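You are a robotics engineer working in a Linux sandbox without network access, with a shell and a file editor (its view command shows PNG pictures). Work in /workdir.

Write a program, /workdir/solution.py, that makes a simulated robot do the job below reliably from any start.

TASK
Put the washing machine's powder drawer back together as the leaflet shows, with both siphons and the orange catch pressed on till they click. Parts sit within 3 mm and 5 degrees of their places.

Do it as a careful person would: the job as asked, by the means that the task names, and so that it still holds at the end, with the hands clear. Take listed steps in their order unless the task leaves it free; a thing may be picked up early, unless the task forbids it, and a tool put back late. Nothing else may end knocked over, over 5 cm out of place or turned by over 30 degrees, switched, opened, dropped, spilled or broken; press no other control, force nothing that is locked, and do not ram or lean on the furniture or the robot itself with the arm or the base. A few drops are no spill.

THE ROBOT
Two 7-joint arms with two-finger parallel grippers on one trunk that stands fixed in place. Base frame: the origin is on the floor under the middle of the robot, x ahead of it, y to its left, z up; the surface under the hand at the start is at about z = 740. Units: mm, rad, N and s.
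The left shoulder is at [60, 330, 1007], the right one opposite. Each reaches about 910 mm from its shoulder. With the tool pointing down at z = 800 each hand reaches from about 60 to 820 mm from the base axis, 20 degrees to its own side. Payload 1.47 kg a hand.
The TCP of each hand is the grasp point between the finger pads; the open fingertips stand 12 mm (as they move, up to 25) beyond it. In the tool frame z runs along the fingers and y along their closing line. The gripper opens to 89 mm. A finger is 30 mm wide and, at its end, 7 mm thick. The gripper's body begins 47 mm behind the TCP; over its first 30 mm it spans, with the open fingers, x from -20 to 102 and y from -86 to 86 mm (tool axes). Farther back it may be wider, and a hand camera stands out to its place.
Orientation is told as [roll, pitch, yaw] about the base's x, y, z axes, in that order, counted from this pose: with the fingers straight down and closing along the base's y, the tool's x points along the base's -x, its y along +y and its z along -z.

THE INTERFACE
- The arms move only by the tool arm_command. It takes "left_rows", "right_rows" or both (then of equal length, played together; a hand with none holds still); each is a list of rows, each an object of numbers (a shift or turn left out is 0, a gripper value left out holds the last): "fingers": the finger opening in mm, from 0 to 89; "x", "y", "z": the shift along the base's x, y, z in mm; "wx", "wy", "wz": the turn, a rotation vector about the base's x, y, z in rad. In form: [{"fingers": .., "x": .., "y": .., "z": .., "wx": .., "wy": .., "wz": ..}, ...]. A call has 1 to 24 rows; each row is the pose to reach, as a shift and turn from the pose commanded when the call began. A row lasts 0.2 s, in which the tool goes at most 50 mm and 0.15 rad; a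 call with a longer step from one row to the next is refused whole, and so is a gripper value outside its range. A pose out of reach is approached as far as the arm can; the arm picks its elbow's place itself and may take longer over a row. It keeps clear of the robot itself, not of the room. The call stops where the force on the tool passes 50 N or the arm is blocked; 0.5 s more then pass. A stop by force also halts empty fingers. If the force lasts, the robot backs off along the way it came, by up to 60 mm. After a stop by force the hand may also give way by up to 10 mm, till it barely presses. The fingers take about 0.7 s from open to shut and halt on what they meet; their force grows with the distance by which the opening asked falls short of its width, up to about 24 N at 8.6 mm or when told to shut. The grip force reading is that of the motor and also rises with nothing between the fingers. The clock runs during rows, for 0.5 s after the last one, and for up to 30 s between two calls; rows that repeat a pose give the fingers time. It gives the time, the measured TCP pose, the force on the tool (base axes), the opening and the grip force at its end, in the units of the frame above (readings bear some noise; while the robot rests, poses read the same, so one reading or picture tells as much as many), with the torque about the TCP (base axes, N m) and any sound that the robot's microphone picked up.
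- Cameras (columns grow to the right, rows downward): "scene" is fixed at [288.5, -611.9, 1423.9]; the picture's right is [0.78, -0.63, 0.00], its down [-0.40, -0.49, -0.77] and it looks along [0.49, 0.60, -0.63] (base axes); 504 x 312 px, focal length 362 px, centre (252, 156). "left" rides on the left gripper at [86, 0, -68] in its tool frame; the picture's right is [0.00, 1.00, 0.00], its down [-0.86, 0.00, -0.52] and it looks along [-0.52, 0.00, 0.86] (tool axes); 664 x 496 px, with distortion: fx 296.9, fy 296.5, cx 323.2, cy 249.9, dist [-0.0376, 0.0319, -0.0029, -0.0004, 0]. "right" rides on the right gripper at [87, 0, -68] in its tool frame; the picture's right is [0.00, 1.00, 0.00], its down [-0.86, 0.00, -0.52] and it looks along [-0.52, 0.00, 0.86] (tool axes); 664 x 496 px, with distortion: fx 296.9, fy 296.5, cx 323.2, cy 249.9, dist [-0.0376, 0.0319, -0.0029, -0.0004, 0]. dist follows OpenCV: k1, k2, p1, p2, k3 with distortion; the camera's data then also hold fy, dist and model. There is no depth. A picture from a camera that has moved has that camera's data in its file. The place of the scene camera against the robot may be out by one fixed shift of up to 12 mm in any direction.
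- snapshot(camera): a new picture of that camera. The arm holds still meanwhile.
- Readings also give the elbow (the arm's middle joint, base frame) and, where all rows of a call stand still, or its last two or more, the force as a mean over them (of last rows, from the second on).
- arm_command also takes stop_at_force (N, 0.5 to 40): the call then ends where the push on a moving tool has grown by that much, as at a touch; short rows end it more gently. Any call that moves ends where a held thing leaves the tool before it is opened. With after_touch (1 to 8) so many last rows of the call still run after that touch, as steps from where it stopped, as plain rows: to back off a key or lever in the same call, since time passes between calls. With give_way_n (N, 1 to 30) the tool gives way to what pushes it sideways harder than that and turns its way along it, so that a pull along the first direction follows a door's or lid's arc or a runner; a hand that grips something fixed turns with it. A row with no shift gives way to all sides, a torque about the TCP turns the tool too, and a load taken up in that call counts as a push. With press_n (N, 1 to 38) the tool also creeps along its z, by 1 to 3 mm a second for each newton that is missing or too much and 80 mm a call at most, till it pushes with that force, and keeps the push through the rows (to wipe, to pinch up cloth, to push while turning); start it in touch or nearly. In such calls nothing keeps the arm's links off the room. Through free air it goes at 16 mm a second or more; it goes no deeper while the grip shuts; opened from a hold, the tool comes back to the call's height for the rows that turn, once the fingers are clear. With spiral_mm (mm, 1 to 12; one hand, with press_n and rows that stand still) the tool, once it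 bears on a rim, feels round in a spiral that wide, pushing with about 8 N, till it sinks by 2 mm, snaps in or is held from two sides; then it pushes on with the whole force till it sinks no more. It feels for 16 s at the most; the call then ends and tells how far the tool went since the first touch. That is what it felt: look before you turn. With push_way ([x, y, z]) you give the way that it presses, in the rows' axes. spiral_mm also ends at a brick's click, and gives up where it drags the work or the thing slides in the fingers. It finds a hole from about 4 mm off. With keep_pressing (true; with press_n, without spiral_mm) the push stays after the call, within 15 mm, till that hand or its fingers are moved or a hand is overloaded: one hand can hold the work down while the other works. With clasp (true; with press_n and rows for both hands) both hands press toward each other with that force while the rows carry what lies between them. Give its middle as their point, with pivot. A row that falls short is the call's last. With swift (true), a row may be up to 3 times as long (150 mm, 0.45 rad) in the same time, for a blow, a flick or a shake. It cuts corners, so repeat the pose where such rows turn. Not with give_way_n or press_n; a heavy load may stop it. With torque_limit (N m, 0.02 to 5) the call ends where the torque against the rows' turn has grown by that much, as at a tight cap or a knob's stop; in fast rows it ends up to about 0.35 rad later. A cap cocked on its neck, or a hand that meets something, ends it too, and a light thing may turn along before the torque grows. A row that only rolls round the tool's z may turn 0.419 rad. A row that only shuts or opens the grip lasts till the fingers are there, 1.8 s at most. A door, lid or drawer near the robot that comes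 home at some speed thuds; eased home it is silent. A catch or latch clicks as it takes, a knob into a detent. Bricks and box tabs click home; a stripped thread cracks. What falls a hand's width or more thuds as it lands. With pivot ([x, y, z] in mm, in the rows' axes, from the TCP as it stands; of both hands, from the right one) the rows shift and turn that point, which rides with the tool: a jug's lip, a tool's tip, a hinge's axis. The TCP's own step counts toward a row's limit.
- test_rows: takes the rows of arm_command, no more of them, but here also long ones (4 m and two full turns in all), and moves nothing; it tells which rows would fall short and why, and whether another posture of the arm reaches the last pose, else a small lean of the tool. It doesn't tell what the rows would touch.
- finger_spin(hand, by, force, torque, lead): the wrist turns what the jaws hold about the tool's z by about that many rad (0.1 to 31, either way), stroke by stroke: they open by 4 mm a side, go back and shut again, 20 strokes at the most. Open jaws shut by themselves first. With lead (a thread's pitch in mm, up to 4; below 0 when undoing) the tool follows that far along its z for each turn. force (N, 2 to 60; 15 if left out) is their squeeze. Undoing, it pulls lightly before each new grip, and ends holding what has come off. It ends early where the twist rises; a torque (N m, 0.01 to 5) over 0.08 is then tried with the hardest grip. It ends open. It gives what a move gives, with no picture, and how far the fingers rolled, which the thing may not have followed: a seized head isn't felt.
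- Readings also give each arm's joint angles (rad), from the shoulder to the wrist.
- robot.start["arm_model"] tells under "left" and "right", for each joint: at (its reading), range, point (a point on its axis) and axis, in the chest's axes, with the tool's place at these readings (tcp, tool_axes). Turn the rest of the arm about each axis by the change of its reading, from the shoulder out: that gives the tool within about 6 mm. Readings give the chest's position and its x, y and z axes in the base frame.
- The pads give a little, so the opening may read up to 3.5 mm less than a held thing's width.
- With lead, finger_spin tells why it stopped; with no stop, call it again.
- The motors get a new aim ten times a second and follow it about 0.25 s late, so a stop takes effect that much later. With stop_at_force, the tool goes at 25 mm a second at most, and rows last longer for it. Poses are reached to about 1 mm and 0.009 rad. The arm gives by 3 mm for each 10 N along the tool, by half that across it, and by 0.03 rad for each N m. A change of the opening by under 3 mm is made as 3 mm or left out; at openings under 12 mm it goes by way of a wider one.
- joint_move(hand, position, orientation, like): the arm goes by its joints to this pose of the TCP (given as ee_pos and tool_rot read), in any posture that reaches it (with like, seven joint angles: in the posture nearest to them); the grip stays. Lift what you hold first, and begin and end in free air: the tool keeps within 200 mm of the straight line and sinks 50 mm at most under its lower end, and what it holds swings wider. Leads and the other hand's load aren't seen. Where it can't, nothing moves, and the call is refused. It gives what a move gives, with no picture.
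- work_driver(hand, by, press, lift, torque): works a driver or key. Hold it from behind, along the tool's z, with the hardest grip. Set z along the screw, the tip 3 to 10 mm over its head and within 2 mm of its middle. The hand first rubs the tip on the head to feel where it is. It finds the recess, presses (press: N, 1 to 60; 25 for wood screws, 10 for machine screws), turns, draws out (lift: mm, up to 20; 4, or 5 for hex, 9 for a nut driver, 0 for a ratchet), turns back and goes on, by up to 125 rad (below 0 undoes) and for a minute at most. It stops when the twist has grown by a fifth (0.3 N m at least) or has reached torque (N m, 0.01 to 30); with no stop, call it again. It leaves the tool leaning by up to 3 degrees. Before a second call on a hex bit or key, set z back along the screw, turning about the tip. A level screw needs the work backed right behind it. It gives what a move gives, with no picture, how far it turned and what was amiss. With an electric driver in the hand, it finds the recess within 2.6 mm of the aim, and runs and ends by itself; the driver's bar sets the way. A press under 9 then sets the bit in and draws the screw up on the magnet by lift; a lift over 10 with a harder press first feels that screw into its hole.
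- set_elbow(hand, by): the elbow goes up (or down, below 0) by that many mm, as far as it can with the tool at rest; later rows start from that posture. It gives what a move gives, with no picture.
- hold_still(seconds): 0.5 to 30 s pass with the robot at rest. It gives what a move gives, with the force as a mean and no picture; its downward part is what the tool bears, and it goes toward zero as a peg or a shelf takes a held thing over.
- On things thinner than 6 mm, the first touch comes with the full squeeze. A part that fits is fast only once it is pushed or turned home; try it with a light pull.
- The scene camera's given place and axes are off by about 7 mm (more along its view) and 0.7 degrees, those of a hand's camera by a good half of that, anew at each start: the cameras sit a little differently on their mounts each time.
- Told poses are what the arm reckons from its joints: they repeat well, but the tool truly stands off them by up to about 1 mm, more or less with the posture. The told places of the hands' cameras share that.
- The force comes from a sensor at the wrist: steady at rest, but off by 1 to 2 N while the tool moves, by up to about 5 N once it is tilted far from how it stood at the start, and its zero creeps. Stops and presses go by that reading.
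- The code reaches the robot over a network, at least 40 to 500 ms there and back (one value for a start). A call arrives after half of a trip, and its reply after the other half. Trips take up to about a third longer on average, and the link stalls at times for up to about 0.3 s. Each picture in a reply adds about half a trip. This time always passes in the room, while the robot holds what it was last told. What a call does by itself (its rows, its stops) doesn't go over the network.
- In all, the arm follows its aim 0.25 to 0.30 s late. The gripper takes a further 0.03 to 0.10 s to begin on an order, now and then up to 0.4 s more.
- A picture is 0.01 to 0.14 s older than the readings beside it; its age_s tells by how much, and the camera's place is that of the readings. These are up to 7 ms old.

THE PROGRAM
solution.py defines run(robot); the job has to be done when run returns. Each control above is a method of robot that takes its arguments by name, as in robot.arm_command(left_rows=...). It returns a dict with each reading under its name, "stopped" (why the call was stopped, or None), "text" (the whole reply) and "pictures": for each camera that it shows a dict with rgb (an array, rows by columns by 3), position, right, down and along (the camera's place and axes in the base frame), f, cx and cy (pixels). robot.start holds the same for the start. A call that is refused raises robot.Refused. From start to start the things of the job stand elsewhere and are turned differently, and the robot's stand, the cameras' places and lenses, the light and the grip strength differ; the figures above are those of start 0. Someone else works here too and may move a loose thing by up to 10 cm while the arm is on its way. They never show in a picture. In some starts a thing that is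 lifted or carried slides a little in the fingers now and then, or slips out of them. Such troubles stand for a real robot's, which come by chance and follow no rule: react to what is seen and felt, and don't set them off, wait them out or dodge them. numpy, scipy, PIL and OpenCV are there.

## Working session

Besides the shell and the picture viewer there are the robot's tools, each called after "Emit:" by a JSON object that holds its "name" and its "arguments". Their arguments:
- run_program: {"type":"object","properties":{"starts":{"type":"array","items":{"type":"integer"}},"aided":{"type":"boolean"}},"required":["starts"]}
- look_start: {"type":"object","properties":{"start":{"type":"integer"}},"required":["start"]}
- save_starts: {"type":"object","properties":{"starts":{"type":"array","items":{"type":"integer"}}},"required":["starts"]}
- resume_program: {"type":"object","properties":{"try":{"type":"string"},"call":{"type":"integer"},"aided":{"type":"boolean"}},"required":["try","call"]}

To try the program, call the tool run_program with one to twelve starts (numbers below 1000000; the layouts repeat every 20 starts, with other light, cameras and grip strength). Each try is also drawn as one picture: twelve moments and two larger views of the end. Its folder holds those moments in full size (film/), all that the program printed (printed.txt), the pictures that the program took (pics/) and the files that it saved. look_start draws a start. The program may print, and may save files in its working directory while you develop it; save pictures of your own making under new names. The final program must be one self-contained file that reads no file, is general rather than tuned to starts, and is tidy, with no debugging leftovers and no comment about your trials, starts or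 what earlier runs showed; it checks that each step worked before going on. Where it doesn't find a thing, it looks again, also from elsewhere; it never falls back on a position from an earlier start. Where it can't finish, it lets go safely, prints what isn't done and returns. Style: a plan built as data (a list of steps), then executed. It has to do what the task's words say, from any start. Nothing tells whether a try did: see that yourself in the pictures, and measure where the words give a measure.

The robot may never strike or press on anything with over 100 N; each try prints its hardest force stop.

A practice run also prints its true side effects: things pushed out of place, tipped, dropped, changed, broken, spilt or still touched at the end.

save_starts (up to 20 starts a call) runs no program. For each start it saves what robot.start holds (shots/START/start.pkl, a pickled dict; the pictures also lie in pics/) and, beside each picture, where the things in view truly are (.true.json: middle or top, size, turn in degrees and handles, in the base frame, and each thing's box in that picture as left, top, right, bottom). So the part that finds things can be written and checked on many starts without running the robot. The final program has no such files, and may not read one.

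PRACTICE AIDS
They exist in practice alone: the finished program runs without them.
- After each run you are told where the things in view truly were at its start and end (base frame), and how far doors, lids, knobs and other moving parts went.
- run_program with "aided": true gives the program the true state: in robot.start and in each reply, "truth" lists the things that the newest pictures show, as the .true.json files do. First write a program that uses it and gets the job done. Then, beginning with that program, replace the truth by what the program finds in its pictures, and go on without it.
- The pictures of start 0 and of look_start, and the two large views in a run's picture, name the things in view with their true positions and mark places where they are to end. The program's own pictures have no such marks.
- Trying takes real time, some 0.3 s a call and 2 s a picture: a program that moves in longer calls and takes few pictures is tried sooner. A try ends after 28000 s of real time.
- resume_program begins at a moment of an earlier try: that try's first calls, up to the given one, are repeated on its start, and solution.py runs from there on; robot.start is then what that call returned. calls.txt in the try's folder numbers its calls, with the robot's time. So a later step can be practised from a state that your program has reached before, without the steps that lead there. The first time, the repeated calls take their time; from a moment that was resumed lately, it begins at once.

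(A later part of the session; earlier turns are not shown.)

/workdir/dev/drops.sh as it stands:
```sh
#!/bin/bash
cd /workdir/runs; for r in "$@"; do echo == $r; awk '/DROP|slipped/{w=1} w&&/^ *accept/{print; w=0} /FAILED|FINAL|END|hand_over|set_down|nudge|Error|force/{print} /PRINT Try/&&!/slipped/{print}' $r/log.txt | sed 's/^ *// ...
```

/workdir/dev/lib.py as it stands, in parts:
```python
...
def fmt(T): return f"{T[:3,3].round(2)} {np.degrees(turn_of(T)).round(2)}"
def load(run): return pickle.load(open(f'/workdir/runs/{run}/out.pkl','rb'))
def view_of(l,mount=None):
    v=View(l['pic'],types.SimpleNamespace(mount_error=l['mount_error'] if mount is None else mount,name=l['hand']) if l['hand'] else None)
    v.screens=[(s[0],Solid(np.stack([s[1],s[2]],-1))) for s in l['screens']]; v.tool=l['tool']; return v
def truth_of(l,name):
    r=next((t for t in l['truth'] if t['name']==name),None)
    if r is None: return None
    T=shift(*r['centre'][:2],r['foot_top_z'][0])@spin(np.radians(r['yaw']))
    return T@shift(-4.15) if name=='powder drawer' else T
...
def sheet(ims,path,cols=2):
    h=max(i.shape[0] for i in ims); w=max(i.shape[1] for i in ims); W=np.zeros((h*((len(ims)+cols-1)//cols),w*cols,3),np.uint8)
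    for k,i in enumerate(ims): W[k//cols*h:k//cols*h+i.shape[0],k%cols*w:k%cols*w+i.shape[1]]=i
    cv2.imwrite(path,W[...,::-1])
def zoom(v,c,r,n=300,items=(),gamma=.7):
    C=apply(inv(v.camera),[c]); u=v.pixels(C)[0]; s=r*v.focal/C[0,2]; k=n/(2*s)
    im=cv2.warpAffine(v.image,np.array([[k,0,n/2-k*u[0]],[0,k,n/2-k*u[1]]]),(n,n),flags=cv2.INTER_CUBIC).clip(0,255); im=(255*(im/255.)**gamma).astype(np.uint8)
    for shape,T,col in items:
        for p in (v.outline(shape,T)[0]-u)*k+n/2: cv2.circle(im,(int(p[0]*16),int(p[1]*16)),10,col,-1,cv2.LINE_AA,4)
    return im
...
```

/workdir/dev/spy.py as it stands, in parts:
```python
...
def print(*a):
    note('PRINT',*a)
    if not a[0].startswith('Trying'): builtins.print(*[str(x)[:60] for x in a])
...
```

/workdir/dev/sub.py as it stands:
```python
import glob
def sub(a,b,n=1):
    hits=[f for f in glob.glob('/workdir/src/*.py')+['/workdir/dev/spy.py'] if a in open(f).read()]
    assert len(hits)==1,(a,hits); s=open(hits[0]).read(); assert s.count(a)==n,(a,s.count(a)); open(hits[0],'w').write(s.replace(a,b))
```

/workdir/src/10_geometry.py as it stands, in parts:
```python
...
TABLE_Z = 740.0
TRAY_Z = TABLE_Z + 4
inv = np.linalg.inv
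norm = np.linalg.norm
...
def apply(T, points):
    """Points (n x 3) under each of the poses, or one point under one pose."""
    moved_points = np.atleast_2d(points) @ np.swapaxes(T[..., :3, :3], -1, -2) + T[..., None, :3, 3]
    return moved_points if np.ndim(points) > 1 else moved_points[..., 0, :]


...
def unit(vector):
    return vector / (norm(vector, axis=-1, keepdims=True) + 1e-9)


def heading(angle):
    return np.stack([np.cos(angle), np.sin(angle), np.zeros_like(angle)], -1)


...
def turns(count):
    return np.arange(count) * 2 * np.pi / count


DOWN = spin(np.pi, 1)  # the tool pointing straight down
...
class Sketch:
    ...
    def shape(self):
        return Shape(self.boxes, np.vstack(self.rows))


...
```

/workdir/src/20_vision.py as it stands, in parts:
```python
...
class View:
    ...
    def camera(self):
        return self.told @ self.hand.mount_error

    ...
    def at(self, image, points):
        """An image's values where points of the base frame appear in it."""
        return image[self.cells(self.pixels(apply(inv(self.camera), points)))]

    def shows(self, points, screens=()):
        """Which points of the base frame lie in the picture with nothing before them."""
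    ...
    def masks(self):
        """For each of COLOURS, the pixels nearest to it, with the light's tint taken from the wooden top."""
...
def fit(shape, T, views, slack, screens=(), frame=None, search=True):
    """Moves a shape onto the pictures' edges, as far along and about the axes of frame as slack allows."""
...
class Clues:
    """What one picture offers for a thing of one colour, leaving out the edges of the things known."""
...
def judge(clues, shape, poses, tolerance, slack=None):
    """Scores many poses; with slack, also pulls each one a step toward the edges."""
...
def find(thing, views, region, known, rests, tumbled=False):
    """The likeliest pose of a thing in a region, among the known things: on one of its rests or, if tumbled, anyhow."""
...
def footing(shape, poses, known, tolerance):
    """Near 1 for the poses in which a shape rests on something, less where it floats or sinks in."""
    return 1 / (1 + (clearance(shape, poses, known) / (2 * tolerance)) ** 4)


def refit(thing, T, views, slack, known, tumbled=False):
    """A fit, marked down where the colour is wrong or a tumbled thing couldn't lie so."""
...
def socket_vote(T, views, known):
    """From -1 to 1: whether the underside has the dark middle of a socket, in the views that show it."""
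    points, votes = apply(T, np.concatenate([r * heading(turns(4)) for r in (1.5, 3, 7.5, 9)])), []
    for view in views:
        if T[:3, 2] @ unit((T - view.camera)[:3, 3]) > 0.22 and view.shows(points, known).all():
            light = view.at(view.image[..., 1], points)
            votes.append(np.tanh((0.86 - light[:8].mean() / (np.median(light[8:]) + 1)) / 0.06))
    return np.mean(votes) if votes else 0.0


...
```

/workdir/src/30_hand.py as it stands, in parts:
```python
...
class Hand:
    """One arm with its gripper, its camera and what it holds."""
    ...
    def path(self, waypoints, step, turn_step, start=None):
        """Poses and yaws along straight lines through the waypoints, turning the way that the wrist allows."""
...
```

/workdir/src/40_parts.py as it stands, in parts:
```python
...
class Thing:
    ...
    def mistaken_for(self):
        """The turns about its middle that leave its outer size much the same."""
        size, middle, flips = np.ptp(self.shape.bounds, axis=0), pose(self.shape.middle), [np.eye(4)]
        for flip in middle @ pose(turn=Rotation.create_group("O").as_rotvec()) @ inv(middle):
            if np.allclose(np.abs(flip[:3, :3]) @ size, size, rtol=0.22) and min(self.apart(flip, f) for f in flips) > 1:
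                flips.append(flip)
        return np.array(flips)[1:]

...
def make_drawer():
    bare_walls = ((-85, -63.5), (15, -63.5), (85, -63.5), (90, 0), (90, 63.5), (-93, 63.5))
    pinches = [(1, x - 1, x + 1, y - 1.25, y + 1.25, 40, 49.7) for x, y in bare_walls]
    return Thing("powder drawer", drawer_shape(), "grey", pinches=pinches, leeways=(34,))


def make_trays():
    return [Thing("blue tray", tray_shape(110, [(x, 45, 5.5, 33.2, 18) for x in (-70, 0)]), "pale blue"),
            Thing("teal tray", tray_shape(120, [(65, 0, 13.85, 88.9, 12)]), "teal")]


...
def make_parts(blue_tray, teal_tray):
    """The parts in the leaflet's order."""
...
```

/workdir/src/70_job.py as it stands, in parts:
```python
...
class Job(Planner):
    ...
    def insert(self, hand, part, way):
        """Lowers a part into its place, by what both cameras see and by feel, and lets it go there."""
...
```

View /tmp/a.png

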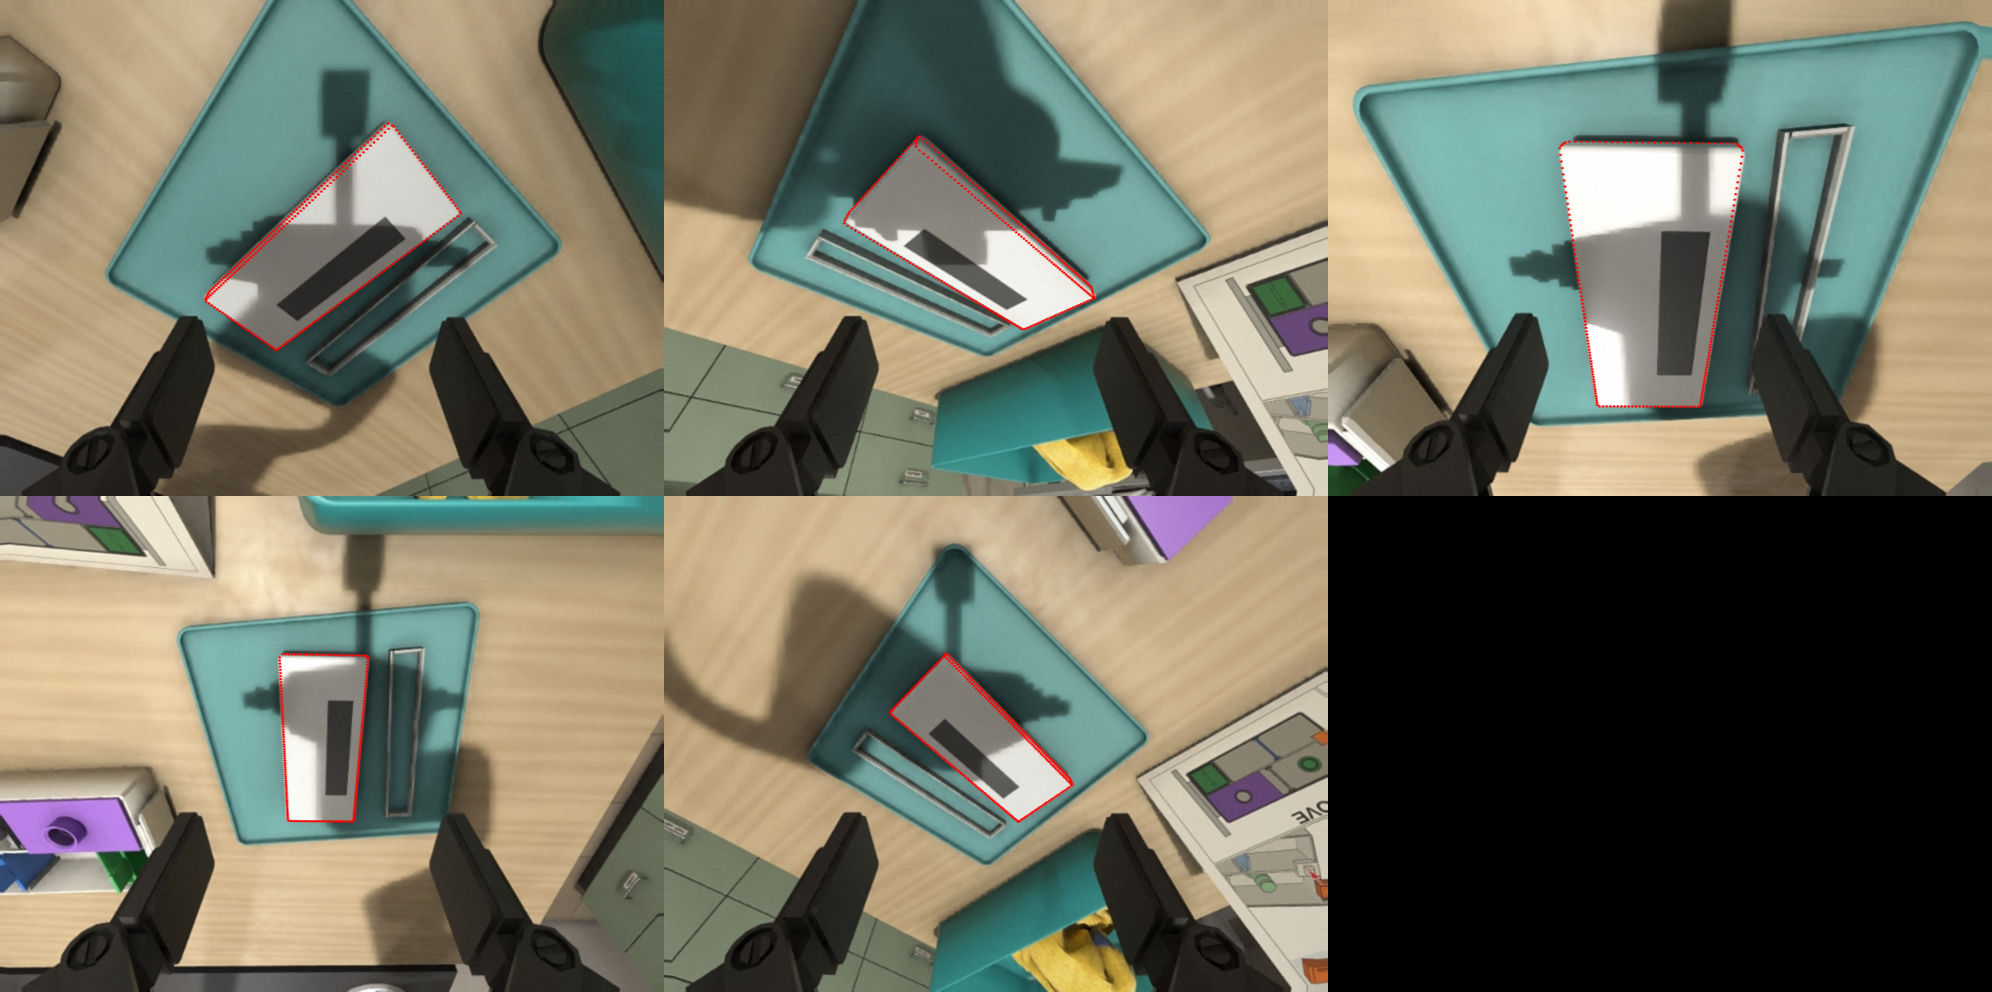

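```bash
cd /workdir && grep -v -E 'drawer by|regauge True|first touch|^ *examine|^ *install|in_place True|lower True' runs/019_start47/log.txt | sed 's/^ *//; s/Trying to //' | cut -c1-165 | tail -n +22 | awk '/DROP/{w=1} w' | head -130
```

```text
DROP lane divider row 12
PRINT fit the lane divider: the lane divider slipped out of the left hand
accept lane divider 0.65/664 [527  -9 791] lean 62 yaw -89 | err [0 0 1] 62 -90
accept lane divider 0.55/660 [527  -9 791] lean 62 yaw 91 | err [0 0 1] 62 -90
in_place False [-0.6 -4.9 15.9] [   1.7   92.2 -153.9]
take(right, lane divider, grip(w4/20 tip[ 0. -1. 30.] z[ 0.    0.26 -0.97] c61)) #112
insert(right, lane divider, <insert 75 grip(w4/20 tip[ 0. -1. 30.] z[ 0.    0.26 -0.97] c61) at [532. -10. 744.]>) #118
!! unfold right [-2.3  0.4  2.3  2.1 -0.3  1.3  0.1] [-0.2 -0.2  0.   2.1  0.   1.2 -0.2]
accept lane divider 0.63/305 [532  -8 776] lean 0 yaw -89 | err [0 0 1] 0 -89
accept liquid gate 0.69/431 [640 350 775] lean 0 yaw 101 | err [ 1 -1  0] 0 -79
take(left, liquid gate, grip(w4/20 tip[ 0.  0. 27.] z[ 0. -0. -1.] c16)) #146
insert(left, liquid gate, <insert 20 grip(w4/20 tip[ 0.  0. 27.] z[ 0. -0. -1.] c16) at [468.  16. 744.]>) #151
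DROP liquid gate row 3
PRINT fit the liquid gate: the liquid gate slipped out of the left hand
accept liquid gate 0.69/568 [637 347 783] lean 18 yaw -78 | err [ 0 -1  1] 17 -79
accept liquid gate 0.68/665 [637 347 783] lean 17 yaw 102 | err [ 0 -1  1] 17 -79
take(left, liquid gate, grip(w4/20 tip[ 0.  0. 27.] z[ 0. -0. -1.] c26)) #168
insert(left, liquid gate, <insert 30 grip(w4/20 tip[ 0.  0. 27.] z[ 0. -0. -1.] c26) at [468.  16. 744.]>) #173
accept liquid gate 0.61/373 [469  15 776] lean 0 yaw -89 | err [ 0 -1  1] 0 -89
accept softener siphon 0.61/274 [666 213 763] lean 0 yaw 135 | err [ 0 -1  0] 0 -79
take(left, softener siphon, grip(w21/29 tip[-0. -0. 21.] z[ 0.  0. -1.] c20)) #198
insert(left, softener siphon, <insert 27 grip(w21/29 tip[-0. -0. 21.] z[ 0.  0. -1.] c20) at [533. -54. 748.]>) #203
DROP softener siphon row 3
PRINT fit the softener siphon: the softener siphon slipped out of the left hand
accept softener siphon 0.76/386 [649 240 755] lean 88 yaw -80 | err [ 0 -1  0] 90 -151
accept softener siphon 0.68/353 [649 240 755] lean 89 yaw -79 | err [ 0 -1  0] 90 -151
take(left, softener siphon, grip(w21/37 tip[-1. -0. 19.] z[-0.84 -0.22 -0.5 ] c71)) #219
set_down(left, softener siphon, <set_down 205 grip(w21/37 tip[-1. -0. 19.] z[-0.84 -0.22 -0.5 ] c71) at [660.  80. 740.]>) #225
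accept softener siphon 0.71/411 [660  80 759] lean 0 yaw -85 | err [0 0 0] 0 98
take(left, softener siphon, grip(w21/37 tip[-0. -0. 25.] z[ 0.  0. -1.] c20)) #239
insert(left, softener siphon, <insert 27 grip(w21/37 tip[-0. -0. 25.] z[ 0.  0. -1.] c20) at [534. -54. 748.]>) #244
!! 245 stopped in row 5 (left hand): the held thing left the tool; the commanded pose is now the measured one
PRINT fit the softener siphon: the softener siphon slipped out of the left hand
accept softener siphon 0.92/350 [680  77 751] lean 90 yaw -13 | err [0 0 0] 90 69
accept softener siphon 0.79/374 [680  77 751] lean 90 yaw -13 | err [0 0 0] 90 69
take(left, softener siphon, grip(w37/53 tip[ 3. -0. 19.] z[ 1. -0.  0.] c28)) #259
set_down(left, softener siphon, <set_down 285 grip(w37/53 tip[ 3. -0. 19.] z[ 1. -0.  0.] c28) at [671.  44. 750.]>) #264
!! 265 stopped in row 14 (left hand): the held thing left the tool; the commanded pose is now the measured one
PRINT fit the softener siphon: the softener siphon slipped out of the left hand
accept softener siphon 0.85/395 [629  46 751] lean 88 yaw 58 | err [1 0 0] 90 113
accept softener siphon 0.78/396 [628  46 751] lean 90 yaw -167 | err [0 0 0] 90 113
take(left, softener siphon, grip(w37/53 tip[ 3.  1. 19.] z[0.97 0.26 0.  ] c24)) #279
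set_down(left, softener siphon, <set_down 281 grip(w37/53 tip[ 3.  1. 19.] z[0.97 0.26 0.  ] c24) at [669.  56. 751.]>) #284
accept softener siphon 0.79/385 [662  38 751] lean 91 yaw -135 | err [ 0 -1  0] 90 150
take(left, softener siphon, grip(w37/53 tip[ 3.  1. 19.] z[0.97 0.26 0.  ] c20)) #296
set_down(left, softener siphon, <set_down 276 grip(w37/53 tip[ 3.  1. 19.] z[0.97 0.26 0.  ] c20) at [669.  56. 751.]>) #301
accept softener siphon 0.81/390 [659  40 751] lean 92 yaw -63 | err [ 0 -1  0] 90 150
take(left, softener siphon, grip(w37/53 tip[ 2. -3. 19.] z[ 0.5  -0.87  0.  ] c26)) #313
set_down(left, softener siphon, <set_down 282 grip(w37/53 tip[ 2. -3. 19.] z[ 0.5  -0.87  0.  ] c26) at [669.  56. 750.]>) #318
accept softener siphon 0.81/387 [663  38 750] lean 89 yaw -60 | err [ 0  0 -1] 90 150
take(left, softener siphon, grip(w21/29 tip[-2.  3. 21.] z[ 0.43 -0.75 -0.5 ] c89)) #330
set_down(left, softener siphon, <set_down 215 grip(w21/29 tip[-2.  3. 21.] z[ 0.43 -0.75 -0.5 ] c89) at [660.  40. 740.]>) #336
PRINT fit the softener siphon: the softener siphon does not go into its place
accept softener siphon 0.70/414 [660  39 759] lean 0 yaw -31 | err [ 0 -1  0] 0 173
take(left, softener siphon, grip(w21/37 tip[ 0. -0. 25.] z[-0.  0. -1.] c20)) #352
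insert(left, softener siphon, <insert 27 grip(w21/37 tip[ 0. -0. 25.] z[-0.  0. -1.] c20) at [533. -54. 748.]>) #357
!! 358 stopped in row 15 (left hand): the held thing left the tool; the commanded pose is now the measured one
PRINT fit the softener siphon: the softener siphon slipped out of the left hand
PRINT FAILED fit the softener siphon
withdraw() #358
accept bleach siphon 0.72/275 [542 321 763] lean 0 yaw -31 | err [-1 -1  0] 0 -79
accept softener siphon 0.72/307 [582 -39 759] lean 0 yaw -57 | err [-1  0  0] 0 -164
accept softener siphon 0.58/376 [583 -39 759] lean 0 yaw -58 | err [0 0 0] 0 -164
take(left, bleach siphon, grip(w21/37 tip[-0. -0. 21.] z[ 0.  0. -1.] c17)) #377
insert(left, bleach siphon, <insert 21 grip(w21/37 tip[-0. -0. 21.] z[ 0.  0. -1.] c17) at [532.  46. 748.]>) #382
DROP bleach siphon row 8
PRINT fit the bleach siphon: the bleach siphon slipped out of the left hand
accept bleach siphon 0.83/349 [599  23 751] lean 89 yaw 75 | err [0 0 0] 90 -177
accept bleach siphon 0.67/362 [598  23 751] lean 92 yaw 141 | err [-1  0  0] 90 -177
take(right, bleach siphon, grip(w21/29 tip[ 2. -3. 21.] z[-0.43  0.75 -0.5 ] c93)) #400
set_down(right, bleach siphon, <set_down 221 grip(w21/29 tip[ 2. -3. 21.] z[-0.43  0.75 -0.5 ] c93) at [660.  20. 740.]>) #406
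accept bleach siphon 0.63/362 [660  21 759] lean 0 yaw -30 | err [0 0 0] 0 96
take(left, bleach siphon, grip(w21/37 tip[ 0. -0. 21.] z[-0.  0. -1.] c17)) #424
insert(left, bleach siphon, <insert 21 grip(w21/37 tip[ 0. -0. 21.] z[-0.  0. -1.] c17) at [532.  45. 748.]>) #429
accept bleach siphon 0.59/274 [533  45 769] lean 0 yaw -90 | err [ 0 -1  1] 0 113
press(bleach siphon) #450
!! 453 heard: snap
accept bleach siphon 0.51/274 [534  45 768] lean 0 yaw -91 | err [0 0 1] 0 114
accept dosing insert 0.62/683 [ 542 -285  775] lean 0 yaw -95 | err [-1  1 -1] 0 -95
take(right, dosing insert, grip(w4/20 tip[ 0. -0. 46.] z[ 0. -0. -1.] c17)) #465
insert(right, dosing insert, <insert 21 grip(w4/20 tip[ 0. -0. 46.] z[ 0. -0. -1.] c17) at [ 472. -110.  744.]>) #470
DROP dosing insert row 4
PRINT fit the dosing insert: the dosing insert slipped out of the right hand
REJECT dosing insert 0.31/529 [ 563 -226  847] lean 0 yaw -93 | err [18 56 71] 0 -95
accept dosing insert 0.38/465 [ 547 -281  783] lean 177 yaw -22 | err [2 1 7] 0 -95
REJECT dosing insert 0.33/496 [ 547 -281  783] lean 177 yaw -22 | err [2 1 7] 0 -95
REJECT dosing insert 0.35/492 [ 547 -281  783] lean 177 yaw -22 | err [2 1 7] 0 -95
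accept dosing insert 0.40/431 [ 547 -286  778] lean 93 yaw 174 | err [ 2 -4  2] 0 -95
REJECT dosing insert 0.27/1065 [ 547 -286  778] lean 93 yaw 174 | err [ 2 -4  2] 0 -95
REJECT dosing insert 0.34/830 [ 547 -286  778] lean 93 yaw 174 | err [ 2 -4  2] 0 -95
REJECT dosing insert 0.14/756 [ 547 -286  778] lean 93 yaw 174 | err [ 2 -4  2] 0 -95
REJECT dosing insert 0.08/530 [ 547 -286  778] lean 93 yaw 174 | err [ 2 -4  2] 0 -95
accept dosing insert 0.40/455 [ 536 -281  790] lean 22 yaw -93 | err [-9  1 14] 0 -95
REJECT dosing insert 0.32/890 [ 536 -281  790] lean 22 yaw -93 | err [-9  1 14] 0 -95
REJECT dosing insert 0.10/549 [ 536 -281  790] lean 22 yaw -93 | err [-9  1 14] 0 -95
REJECT dosing insert 0.29/282 [ 536 -281  790] lean 22 yaw -93 | err [-9  1 14] 0 -95
REJECT powder drawer 0.13/612 [502 -19 773] lean 0 yaw -90 | err [-1  0  4] 0 -90
PRINT fit the dosing insert: the powder drawer has been moved
survey() #571
!! unfold left [-0.5 -0.2  0.4  1.9  0.1  1.5 -0.1] [ 0.6 -0.5 -0.2  2.2 -0.2  1.2  0.4]
!! unfold right [0.1 0.8 0.3 0.6 0.  1.6 2.3] [ 0.8 -0.5 -0.3  2.2 -0.3  1.2  0.6]
accept powder drawer 0.60/3166 [501 -19 773] lean 0 yaw -90 | err [-2  0  4] 0 -90
REJECT dosing insert 0.33/902 [ 536 -281  790] lean 22 yaw -93 | err [-9  1 14] 0 -95
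accept dosing insert 0.35/463 [ 546 -287  775] lean 180 yaw -47 | err [ 1 -5 -1] 0 -95
REJECT dosing insert 0.31/507 [ 546 -287  775] lean 180 yaw -47 | err [ 1 -5 -1] 0 -95
REJECT dosing insert 0.33/1005 [ 546 -287  775] lean 180 yaw -47 | err [ 1 -5 -1] 0 -95
accept dosing insert 0.37/456 [ 546 -278  780] lean 88 yaw 5 | err [1 4 4] 0 -95
REJECT dosing insert 0.36/502 [ 546 -278  780] lean 88 yaw 5 | err [1 4 4] 0 -95
REJECT dosing insert 0.31/423 [ 546 -278  780] lean 88 yaw 5 | err [1 4 4] 0 -95
accept dosing insert 0.41/365 [ 552 -281  775] lean 180 yaw 145 | err [ 7  1 -1] 0 -95
REJECT dosing insert 0.34/881 [ 552 -281  775] lean 180 yaw 145 | err [ 7  1 -1] 0 -95
!! unfold right [ 2.4  0.2 -2.6  2.1  0.1  1.3 -0.3] [-0.1 -0.2 -0.   2.1 -0.   1.2 -0.1]
REJECT dosing insert 0.21/614 [ 552 -281  775] lean 180 yaw 145 | err [ 7  1 -1] 0 -95
REJECT dosing insert 0.09/876 [ 552 -281  775] lean 180 yaw 145 | err [ 7  1 -1] 0 -95
REJECT dosing insert 0.08/713 [ 552 -281  775] lean 180 yaw 145 | err [ 7  1 -1] 0 -95
REJECT dosing insert 0.07/479 [ 552 -281  775] lean 180 yaw 145 | err [ 7  1 -1] 0 -95
REJECT dosing insert 0.12/523 [ 552 -281  775] lean 180 yaw 145 | err [ 7  1 -1] 0 -95
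REJECT dosing insert 0.18/240 [ 552 -281  775] lean 180 yaw 145 | err [ 7  1 -1] 0 -95
PRINT fit the dosing insert: the dosing insert is not to be seen
accept dosing insert 0.40/558 [ 548 -275  774] lean 132 yaw 180 | err [ 3  7 -2] 0 -95
REJECT dosing insert 0.28/953 [ 548 -275  774] lean 132 yaw 180 | err [ 3  7 -2] 0 -95
REJECT dosing insert 0.34/489 [ 548 -275  774] lean 132 yaw 180 | err [ 3  7 -2] 0 -95
REJECT dosing insert 0.34/475 [ 548 -275  774] lean 132 yaw 180 | err [ 3  7 -2] 0 -95
accept dosing insert 0.36/466 [ 545 -276  775] lean 180 yaw 100 | err [ 0  6 -1] 0 -95
REJECT dosing insert 0.34/463 [ 545 -276  775] lean 180 yaw 100 | err [ 0  6 -1] 0 -95
REJECT dosing insert 0.35/428 [ 545 -276  775] lean 180 yaw 100 | err [ 0  6 -1] 0 -95
REJECT dosing insert 0.32/643 [ 545 -276  775] lean 180 yaw 100 | err [ 0  6 -1] 0 -95
REJECT dosing insert 0.18/480 [ 545 -276  775] lean 180 yaw 100 | err [ 0  6 -1] 0 -95
REJECT dosing insert 0.08/484 [ 545 -276  775] lean 180 yaw 100 | err [ 0  6 -1] 0 -95
REJECT dosing insert 0.10/368 [ 545 -276  775] lean 180 yaw 100 | err [ 0  6 -1] 0 -95
```

```bash
cd /workdir && python - <<'E'
import sys; sys.path.insert(0,'dev')
from lib import *
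L=load('019_start47')
ims=[]; P=make_parts(None,None)[4]
for l in L:
    if 472<l['call']<500:
        v=view_of(l); T=truth_of(l,'dosing insert')
        if T is None: continue
        s=fit(P.shape,T,[v],(2,2,2,.02,.02,.03))
        print(l['call'],l['tag'][-40:],l['hand'],s.score,s.count,fmt(inv(T)@s.T))
        c=apply(T,P.shape.middle)
        a=zoom(v,c,60,300,[(P.shape,s.T,(255,0,0))])
        m=view_of(l); m.image=np.repeat(v.masks['green'][...,None]*255.,3,2).astype(np.float32)
        ims+= [a,zoom(m,c,60,300)]
sheet(ims[:12],'/tmp/a.png',6)
E
```

```text
474 t carry_out install locate look_at _look right 0.6324094662225079 380 [-0.52 -0.78  0.12] [-0.44  0.34  0.07]
476 t carry_out install locate look_at _look right 0.6323850100040108 390 [ 0.15  0.56 -0.1 ] [0.24 0.24 0.2 ]
479 t carry_out install locate look_at _look right 0.6210059987854077 390 [-0.45 -0.26  0.7 ] [-0.48  0.51  0.46]
481 t carry_out install locate look_at _look right 0.6583332533568873 362 [-0.22 -0.69  0.58] [-1.19 -0.24  0.58]
484 t carry_out install locate look_at _look right 0.6369913925377327 387 [ 0.96 -0.86 -0.65] [-0.63 -0.    0.35]
486 t carry_out install locate look_at _look right 0.592562127853118 354 [ 0.3  -0.11  0.  ] [-0.13 -0.16  0.11]
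488 ocate examine look_closely look_at _look right 0.6206933830936513 389 [ 0.15 -0.24  0.21] [-0.63 -0.16  0.06]
491 ocate examine look_closely look_at _look right 0.6538759733084549 385 [-0.14 -0.37 -0.44] [ 0.18 -0.74  0.41]
493 ocate examine look_closely look_at _look right 0.6742128370630611 356 [ 0.16 -0.48  0.28] [-0.72 -0.44  0.43]
495 t carry_out install locate look_at _look right 0.8037535134053299 290 [-0.03  0.2   0.74] [-0.2  -0.55  0.2 ]
498 t carry_out install locate look_at _look right 0.5610177282090256 350 [ 1.44 -0.66 -0.96] [0.17 0.39 0.4 ]
```

View /tmp/a.png

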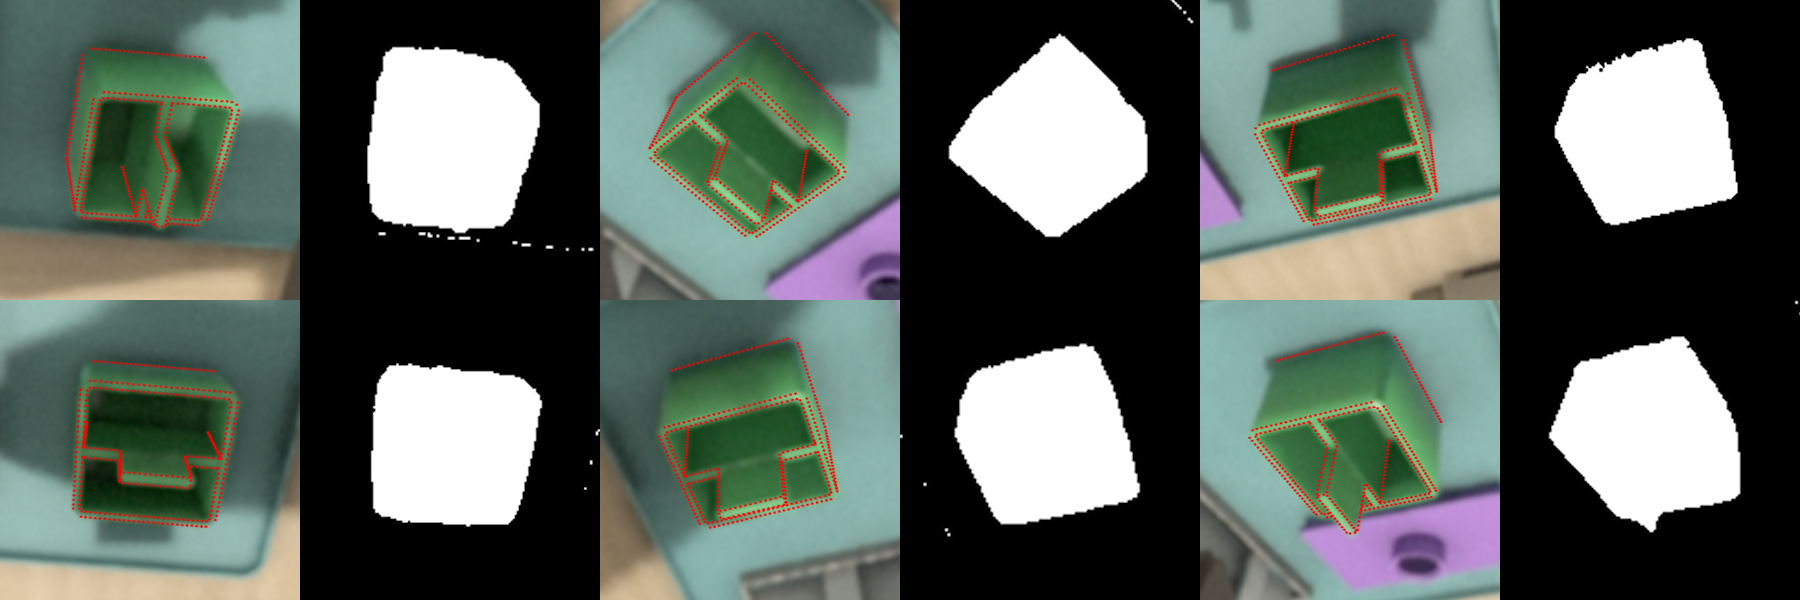

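```bash
cd /workdir && cat > dev/t15.py <<'E'
from lib import *
L=load('019_start47'); parts=make_parts(None,None); P=parts[4]
ls=[l for l in L if l['call'] in (474,476,479)]; views=[view_of(l) for l in ls]; l=ls[0]; T=truth_of(l,'dosing insert')
things=[make_drawer(),*make_trays(),*parts]
known=[(l['things'][t.name],t.shape) for t in things if t.name not in l['lost']+l['fitted'] and t is not P]
s=refit(P,T,views,(2,2,2,.04,.04,.04),known,True); print('true',s.score,s.count,footing(P.shape,s.T[None],known,3))
clues=[Clues(v,P.colour,known) for v in views]
for tol in (8,4,1.6): print(tol,judge(clues,P.shape,s.T[None],tol)[0])
c=apply(T,P.shape.middle); region=(*(c[:2]-130),740),(*(c[:2]+130),850)
rests = np.concatenate([P.rests(level, tipped) for level in (TABLE_Z, TRAY_Z) for tipped in (False, True)])
r=find(P,views,region,known,rests,True); print(r.score,r.count,fmt(r.T))
for tol in (8,4,1.6): print(tol,judge(clues,P.shape,r.T[None],tol)[0])
ims=[]
for v,cl in zip(views,clues):
    m=view_of(l); m.told=v.told; m.image=np.repeat((cl.far.min(0)<.5)[...,None]*255.,3,2).astype(np.float32); ims.append(zoom(m,c,60,400,[(P.shape,s.T,(255,0,0))]))
sheet(ims,'/tmp/a.png',3)
E
cd dev && python t15.py
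```

```text
true 0.21616393765357939 1142 [0.35]
8 [0.81]
4 [0.74]
1.6 [0.58]
0.2683016396168731 855 [ 543.8  -312.06  777.27] [-71.47 -66.02 -73.09]
8 [0.58]
4 [0.43]
1.6 [0.25]
```

View /tmp/a.png

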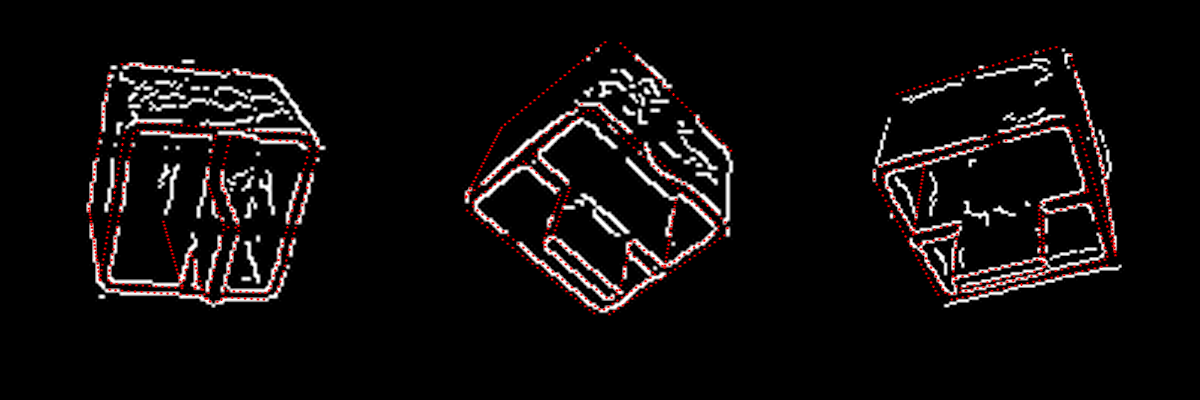

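```bash
cd /workdir && grep -v -E 'drawer by|regauge True|first touch|^ *examine|^ *install|in_place True|lower True|REJECT dosing|accept dosing' runs/019_start47/log.txt | sed 's/^ *//; s/Trying to //' | cut -c1-230 | awk '/FAILED fit the dosing/{w=1} w' | head -60; grep -n "stopped in row 12" -m1 runs/019_start47/log.txt
```

```text
PRINT FAILED fit the dosing insert
withdraw() #908
accept softener lid 0.71/738 [ 646 -304  756] lean 0 yaw -95 | err [0 0 0] 0 -95
take(right, softener lid, grip(w29/45 tip[ 0.  0. 15.] z[ 0.  0. -1.] c28)) #914
insert(right, softener lid, <insert 35 grip(w29/45 tip[ 0.  0. 15.] z[ 0.  0. -1.] c28) at [535. -82. 783.]>) #919
DROP softener lid row 3
PRINT fit the softener lid: the softener lid slipped out of the right hand
accept softener lid 0.66/1123 [ 645 -305  756] lean 0 yaw -95 | err [-1 -1  0] 0 -95
accept softener lid 0.65/1244 [ 646 -305  756] lean 0 yaw -95 | err [ 0 -1  0] 0 -95
take(right, softener lid, grip(w29/45 tip[ 0.  0. 15.] z[ 0.  0. -1.] c28)) #936
insert(right, softener lid, <insert 35 grip(w29/45 tip[ 0.  0. 15.] z[ 0.  0. -1.] c28) at [535. -82. 783.]>) #942
accept softener lid 0.63/775 [535 -82 796] lean 0 yaw -89 | err [0 0 1] 0 -89
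accept release catch 0.82/246 [528 263 751] lean 0 yaw 15 | err [ 0 -1  0] 0 -165
take(left, release catch, grip(w24/40 tip[0. 0. 4.] z[ 0.  0. -1.] c25)) #967
!! 972 stopped in row 7 (left hand): the held thing left the tool; the commanded pose is now the measured one
PRINT fit the release catch: the release catch slipped out of the left hand
accept release catch 0.88/441 [547 268 754] lean 90 yaw -169 | err [0 0 0] 90 -96
accept release catch 0.64/441 [547 267 754] lean 90 yaw -171 | err [ 0 -1  0] 90 -96
take(left, release catch, grip(w24/40 tip[-0.  0. 17.] z[-0.87  0.   -0.5 ] c62)) #987
set_down(left, release catch, <set_down 194 grip(w24/40 tip[-0.  0. 17.] z[-0.87  0.   -0.5 ] c62) at [440. 180. 740.]>) #993
!! unfold left [ 2.   0.5 -2.1  2.1  0.4  1.3 -0.4] [ 0.  -0.2 -0.   2.1  0.   1.2  0. ]
accept release catch 0.81/441 [442 179 747] lean 0 yaw 150 | err [0 0 0] 0 149
take(right, release catch, grip(w20/36 tip[ 0. -0.  4.] z[ 0. -0. -1.] c24)) #1010
!! 1012 stopped in row 12 (left hand): the force on the tool passed its limit at 55 N (the readings are from after the stop) (hand on the other arm); the commanded pose is now th
PRINT fit the release catch: the right hand stopped: stopped in row 12 (left hand): the force on the tool passed its limit at 55 N (the readings are from after the stop) (hand on the other arm); the commanded pose is now the measu
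NO ROUTE right [ 470.  -390.4 1020. ] [  0.  -0. 180.]
!! unfold right [ 0.8  0.5  0.2  1.1 -0.1  1.4 -0.1] [-0.1 -0.2 -0.   2.1 -0.   1.2 -0.1]
accept release catch 0.79/294 [442 179 747] lean 0 yaw 150 | err [0 0 0] 0 149
take(right, release catch, grip(w20/36 tip[ 0. -0.  4.] z[ 0. -0. -1.] c24)) #1022
!! 1024 stopped in row 12 (left hand): the force on the tool passed its limit at 55 N (the readings are from after the stop) (hand on the other arm); the commanded pose is now th
PRINT fit the release catch: the right hand stopped: stopped in row 12 (left hand): the force on the tool passed its limit at 55 N (the readings are from after the stop) (hand on the other arm); the commanded pose is now the measu
NO ROUTE right [ 470.  -390.6 1020. ] [  0.  -0. 180.]
!! unfold right [ 0.8  0.5  0.2  1.1 -0.1  1.4 -0.1] [-0.1 -0.2 -0.   2.1  0.   1.2 -0.1]
accept release catch 0.72/294 [442 179 747] lean 0 yaw 150 | err [0 0 0] 0 149
take(right, release catch, grip(w20/36 tip[ 0. -0.  4.] z[ 0. -0. -1.] c24)) #1032
!! 1034 stopped in row 12 (left hand): the force on the tool passed its limit at 52 N (the readings are from after the stop) (hand on the other arm); the commanded pose is now th
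PRINT fit the release catch: the right hand stopped: stopped in row 12 (left hand): the force on the tool passed its limit at 52 N (the readings are from after the stop) (hand on the other arm); the commanded pose is now the measu
NO ROUTE right [ 470.  -390.6 1020. ] [  0.  -0. 180.]
!! unfold right [ 0.6  0.5  0.6  1.1 -0.3  1.5  0. ] [-0.2 -0.2  0.1  2.1  0.   1.2 -0.2]
accept release catch 0.82/294 [442 179 747] lean 0 yaw 150 | err [0 0 0] 0 149
take(right, release catch, grip(w20/36 tip[ 0. -0.  4.] z[ 0. -0. -1.] c24)) #1042
!! 1044 stopped in row 12 (left hand): the force on the tool passed its limit at 56 N (the readings are from after the stop) (hand on the other arm); the commanded pose is now th
PRINT fit the release catch: the right hand stopped: stopped in row 12 (left hand): the force on the tool passed its limit at 56 N (the readings are from after the stop) (hand on the other arm); the commanded pose is now the measu
PRINT FAILED fit the release catch
withdraw() #1044
NO ROUTE right [ 470.  -390.6 1020. ] [  0.  -0. 180.]
!! unfold right [ 0.8  0.5  0.3  1.1 -0.1  1.4 -0.1] [-0.1 -0.2 -0.   2.1 -0.   1.2 -0.1]
accept drawer front 0.65/623 [ 588 -400  779] lean 0 yaw -95 | err [ 0  0 -1] 0 -95
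take(right, drawer front, grip(w12/28 tip[ 4.  0. 58.] z[ 0. -0. -1.] c19)) #1050
insert(right, drawer front, <insert 25 grip(w12/28 tip[ 4.  0. 58.] z[ 0. -0. -1.] c19) at [ 505. -152.  742.]>) #1055
DROP drawer front row 4
PRINT fit the drawer front: the drawer front slipped out of the right hand
accept drawer front 0.52/1524 [ 587 -425  762] lean 90 yaw -94 | err [0 0 0] 91 85
accept drawer front 0.54/1498 [ 586 -425  762] lean 90 yaw -95 | err [-1  0  0] 91 85
take(right, drawer front, grip(w69/85 tip[11. 36. 36.] z[1. 0. 0.] c28)) #1071
PRINT fit the drawer front: the right hand missed the drawer front
accept drawer front 0.62/1456 [ 586 -425  762] lean 90 yaw -94 | err [-1  0  0] 91 85
accept drawer front 0.56/1499 [ 587 -424  763] lean 90 yaw -94 | err [0 1 1] 91 85
take(right, drawer front, grip(w69/85 tip[ 8. -1. 36.] z[ 0.97 -0.26  0.  ] c30)) #1091
PRINT fit the drawer front: the right hand missed the drawer front
295:    !! 1012 stopped in row 12 (left hand): the force on the tool passed its limit at 55 N (the readings are from after the stop) (hand on the other arm); the commanded pose is now th
```

```bash
cd /workdir && ls runs/019_start47/film; python - <<'E'
import sys; sys.path.insert(0,'dev')
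from lib import *
st=pickle.load(open('shots/0/start.pkl','rb'))
h=Hand(types.SimpleNamespace(start=st),'left'); print(h.shoulder,h.upper_arm,h.forearm,h.wrist_back,h.wrist_aside); print(st['arm_model']['left'])
L=load('019_start47')
for l in L:
    if 1005<l['call']<1025: print(l['call'],l['hand'],fmt(l['tool']@DOWN),[s[0][:3,3].round() for s in l['screens']])
E
sed -n '1010,1013p' runs/019_start47/calls.txt
```

```text
00_0s.png
01_68s.png
02_169s.png
03_285s.png
04_446s.png
05_690s.png
06_1079s.png
07_1337s.png
08_1656s.png
09_2043s.png
10_2800s.png
11_2978s.png
[  60.1  329.9 1007.1] 297.705710391991 351.18796961171665 246.9432515491767 75.75731327284507
{'at': [1.27758, -0.45466, -1.15506, 2.06542, -0.42848, 1.29713, -2.85274], 'range': [[-3.05433, 3.05433], [-2.02458, 2.05949], [-3.05433, 3.05433], [-0.05236, 3.15905], [-3.05433, 3.05433], [-1.65806, 3.10669], [-3.05433, 3.05433]], 'point': [[60.0, 330.0, 0.0], [60.0, 330.0, 0.0], [22.8, 453.2, 263.2], [74.3, 448.8, 272.6], [418.0, 381.1, 247.7], [418.0, 381.1, 247.7], [490.8, 359.5, 150.7]], 'axis': [[0.0, 0.0, -1.0], [0.9573, 0.289, 0.0], [0.1269, -0.4204, -0.8984], [0.149, 0.9036, -0.4017], [-0.9233, 0.2725, 0.2705], [0.2826, 0.9593, -0.0019], [0.0007, 0.0018, 1.0]], 'slides': [False, False, False, False, False, False, False], 'tcp': [490.7, 359.2, 0.9], 'tool_axes': [[-1.0, -0.0024, 0.0007], [-0.0024, 1.0, -0.0018], [-0.0007, -0.0018, -1.0]]}
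1006 left [403.61 144.02 851.68] [  5.94 -13.85  44.76] [array([404., 144., 852.]), array([ 470., -391., 1020.]), array([ 470., -391., 1020.]), array([ 395., -380., 1267.])]
1009 left [439.8  231.08 851.16] [-11.9  -11.43 -89.61] [array([440., 231., 851.]), array([ 470., -391., 1020.]), array([ 470., -391., 1020.]), array([ 395., -380., 1267.])]
1016 left [450.33 189.87 827.38] [  -2.8     6.18 -177.06] [array([450., 190., 827.]), array([ 469., -392., 1020.]), array([ 469., -392., 1020.]), array([ 394., -380., 1267.])]
1020 left [425.47 172.47 862.88] [-0.35  2.56 22.26] [array([425., 172., 863.]), array([ 469., -392., 1020.]), array([ 469., -392., 1020.]), array([ 394., -380., 1267.])]
1010 2657.9 s arm_command
1011 2661.5 s arm_command
1012 2665.0 s arm_command
1013 2666.6 s arm_command
```

```bash
cd /workdir && cat > dev/t16.py <<'E'
from lib import *
ims=[]
for run,name,lo,hi in (('019_start45','bleach siphon',199,215),('019_start47','bleach siphon',384,402)):
  L=load(run); P=next(p for p in make_parts(None,None) if p.name==name)
  T=[l for l in L if lo<l['call']<hi][-1]['things'][name]
  for l in [l for l in L if lo<l['call']<hi][:7]:
    v=view_of(l); s=fit(P.shape,T,[v],(2,2,2,.02,.02,.03)); c=apply(s.T,P.shape.middle)
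    F=s.T@P.mistaken_for[0]
    print(l['call'],round(s.score,2),'cos',round(s.T[:3,2]@unit((s.T-v.camera)[:3,3]),2),'vote',round(socket_vote(s.T,[v],[]),2),round(socket_vote(F,[v],[]),2),round(fit(P.shape,F,[v],(2,2,2,.02,.02,.03)).score,2))
    ims.append(zoom(v,c,30,250))
sheet(ims,'/tmp/a.png',7)
E
cd dev && python t16.py
```

```text
201 0.77 cos -0.09 vote 0.0 0.0 0.8
203 0.67 cos 0.6 vote 1.0 0.0 0.65
206 0.72 cos -0.37 vote 0.0 0.0 0.74
208 0.63 cos -0.44 vote 0.0 -0.96 0.58
210 0.85 cos -0.1 vote 0.0 0.0 0.81
212 0.76 cos 0.35 vote -1.0 0.0 0.76
387 0.68 cos -0.4 vote 0.0 -0.79 0.67
389 0.7 cos 0.18 vote 0.0 0.0 0.69
391 0.71 cos 0.64 vote 1.0 0.0 0.72
393 0.64 cos 0.36 vote -1.0 0.0 0.61
396 0.62 cos -0.55 vote 0.0 -1.0 0.59
398 0.64 cos -0.07 vote 0.0 0.0 0.66
```

View /tmp/a.png

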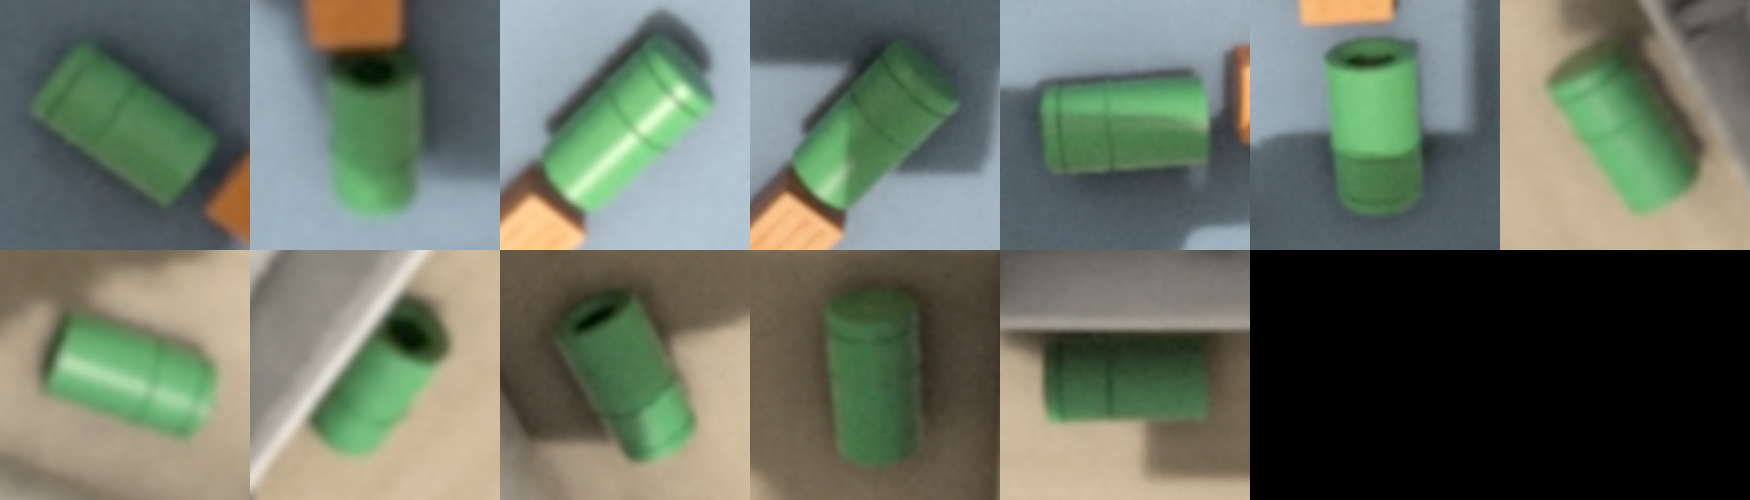

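```bash
cd /workdir/dev && python - <<'E'
from sub import sub
sub('''    points, votes = apply(T, np.concatenate([r * heading(turns(4)) for r in (1.5, 3, 7.5, 9)])), []
    for view in views:
        if T[:3, 2] @ unit((T - view.camera)[:3, 3]) > 0.22 and view.shows(points, known).all():
            light = view.at(view.image[..., 1], points)
            votes.append(np.tanh((0.86 - light[:8].mean() / (np.median(light[8:]) + 1)) / 0.06))
    return np.mean(votes) if votes else 0.0
''','''    votes = []
    for view in views:
        ray = unit((T - view.camera)[:3, 3])
        across = np.multiply.outer((-7.5, -1.5, 1.5, 7.5), unit(np.cross(T[:3, 2], ray)))
        points = (apply(T, np.outer(np.arange(-1, 3.1, 0.5), (0, 0, 1)))[:, None] + across).reshape(-1, 3)
        if T[:3, 2] @ ray > 0.25 and view.shows(points - 2 * T[:3, 2], known).all():
            light = view.at(view.image.max(2), points).reshape(-1, 4) + 1
            votes.append(np.tanh((0.76 - (light[:, 1:3].mean(1) / light[:, ::3].min(1)).min()) / 0.08))
    return np.mean(votes) if votes else 0.0
''')
E
cat > t16.py <<'E'
from lib import *
import os
ims=[]; parts=[p for p in make_parts(None,None) if p.clicks]
for run in sorted(os.listdir('../runs')):
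  if run<'018' or not os.path.exists(f'../runs/{run}/out.pkl'): continue
  L=load(run)
  for P in parts:
    for i,l in enumerate(L[:-3]):
      r=next((t for t in l['truth'] or [] if t['name']==P.name),None)
      if not r or r['tilt']<30 or 'examine' not in l['tag']: continue
      for T in (l['things'][P.name],L[i+3]['things'][P.name]):
        if norm(apply(T,P.shape.middle)-r['centre'])<3: break
      else: continue
      v=view_of(l); s=fit(P.shape,T,[v],(1,1,1,.02,.02,.03))
      if s.score<.5 or norm(v.camera[:3,3]-T[:3,3])>330: continue
      for F in [s.T,*(s.T@P.mistaken_for)]:
        ray=unit((F-v.camera)[:3,3]); cs=F[:3,2]@ray
        if cs>.25:
            vote=socket_vote(F,[v],[]); im=zoom(v,F[:3,3],16,110).copy(); cv2.putText(im,f"{vote:.1f}",(2,14),0,.5,(255,0,0),2); cv2.circle(im,(55,55),1,(255,255,255),-1); ims.append((vote,im))
ims.sort(key=lambda x:x[0]); print(len(ims),np.histogram([x[0] for x in ims],[-1.1,-.9,-.5,0,.5,.9,1.1])[0])
neg=[x for x in ims if x[0]<-.9]; rest=[x for x in ims if x[0]>=-.9]
sheet([x[1] for x in neg[::max(1,len(neg)//32)][:32]+rest[:32]],'/tmp/a.png',16)
E
python t16.py
```

```text
72 [15  0  0  7  0 50]
```

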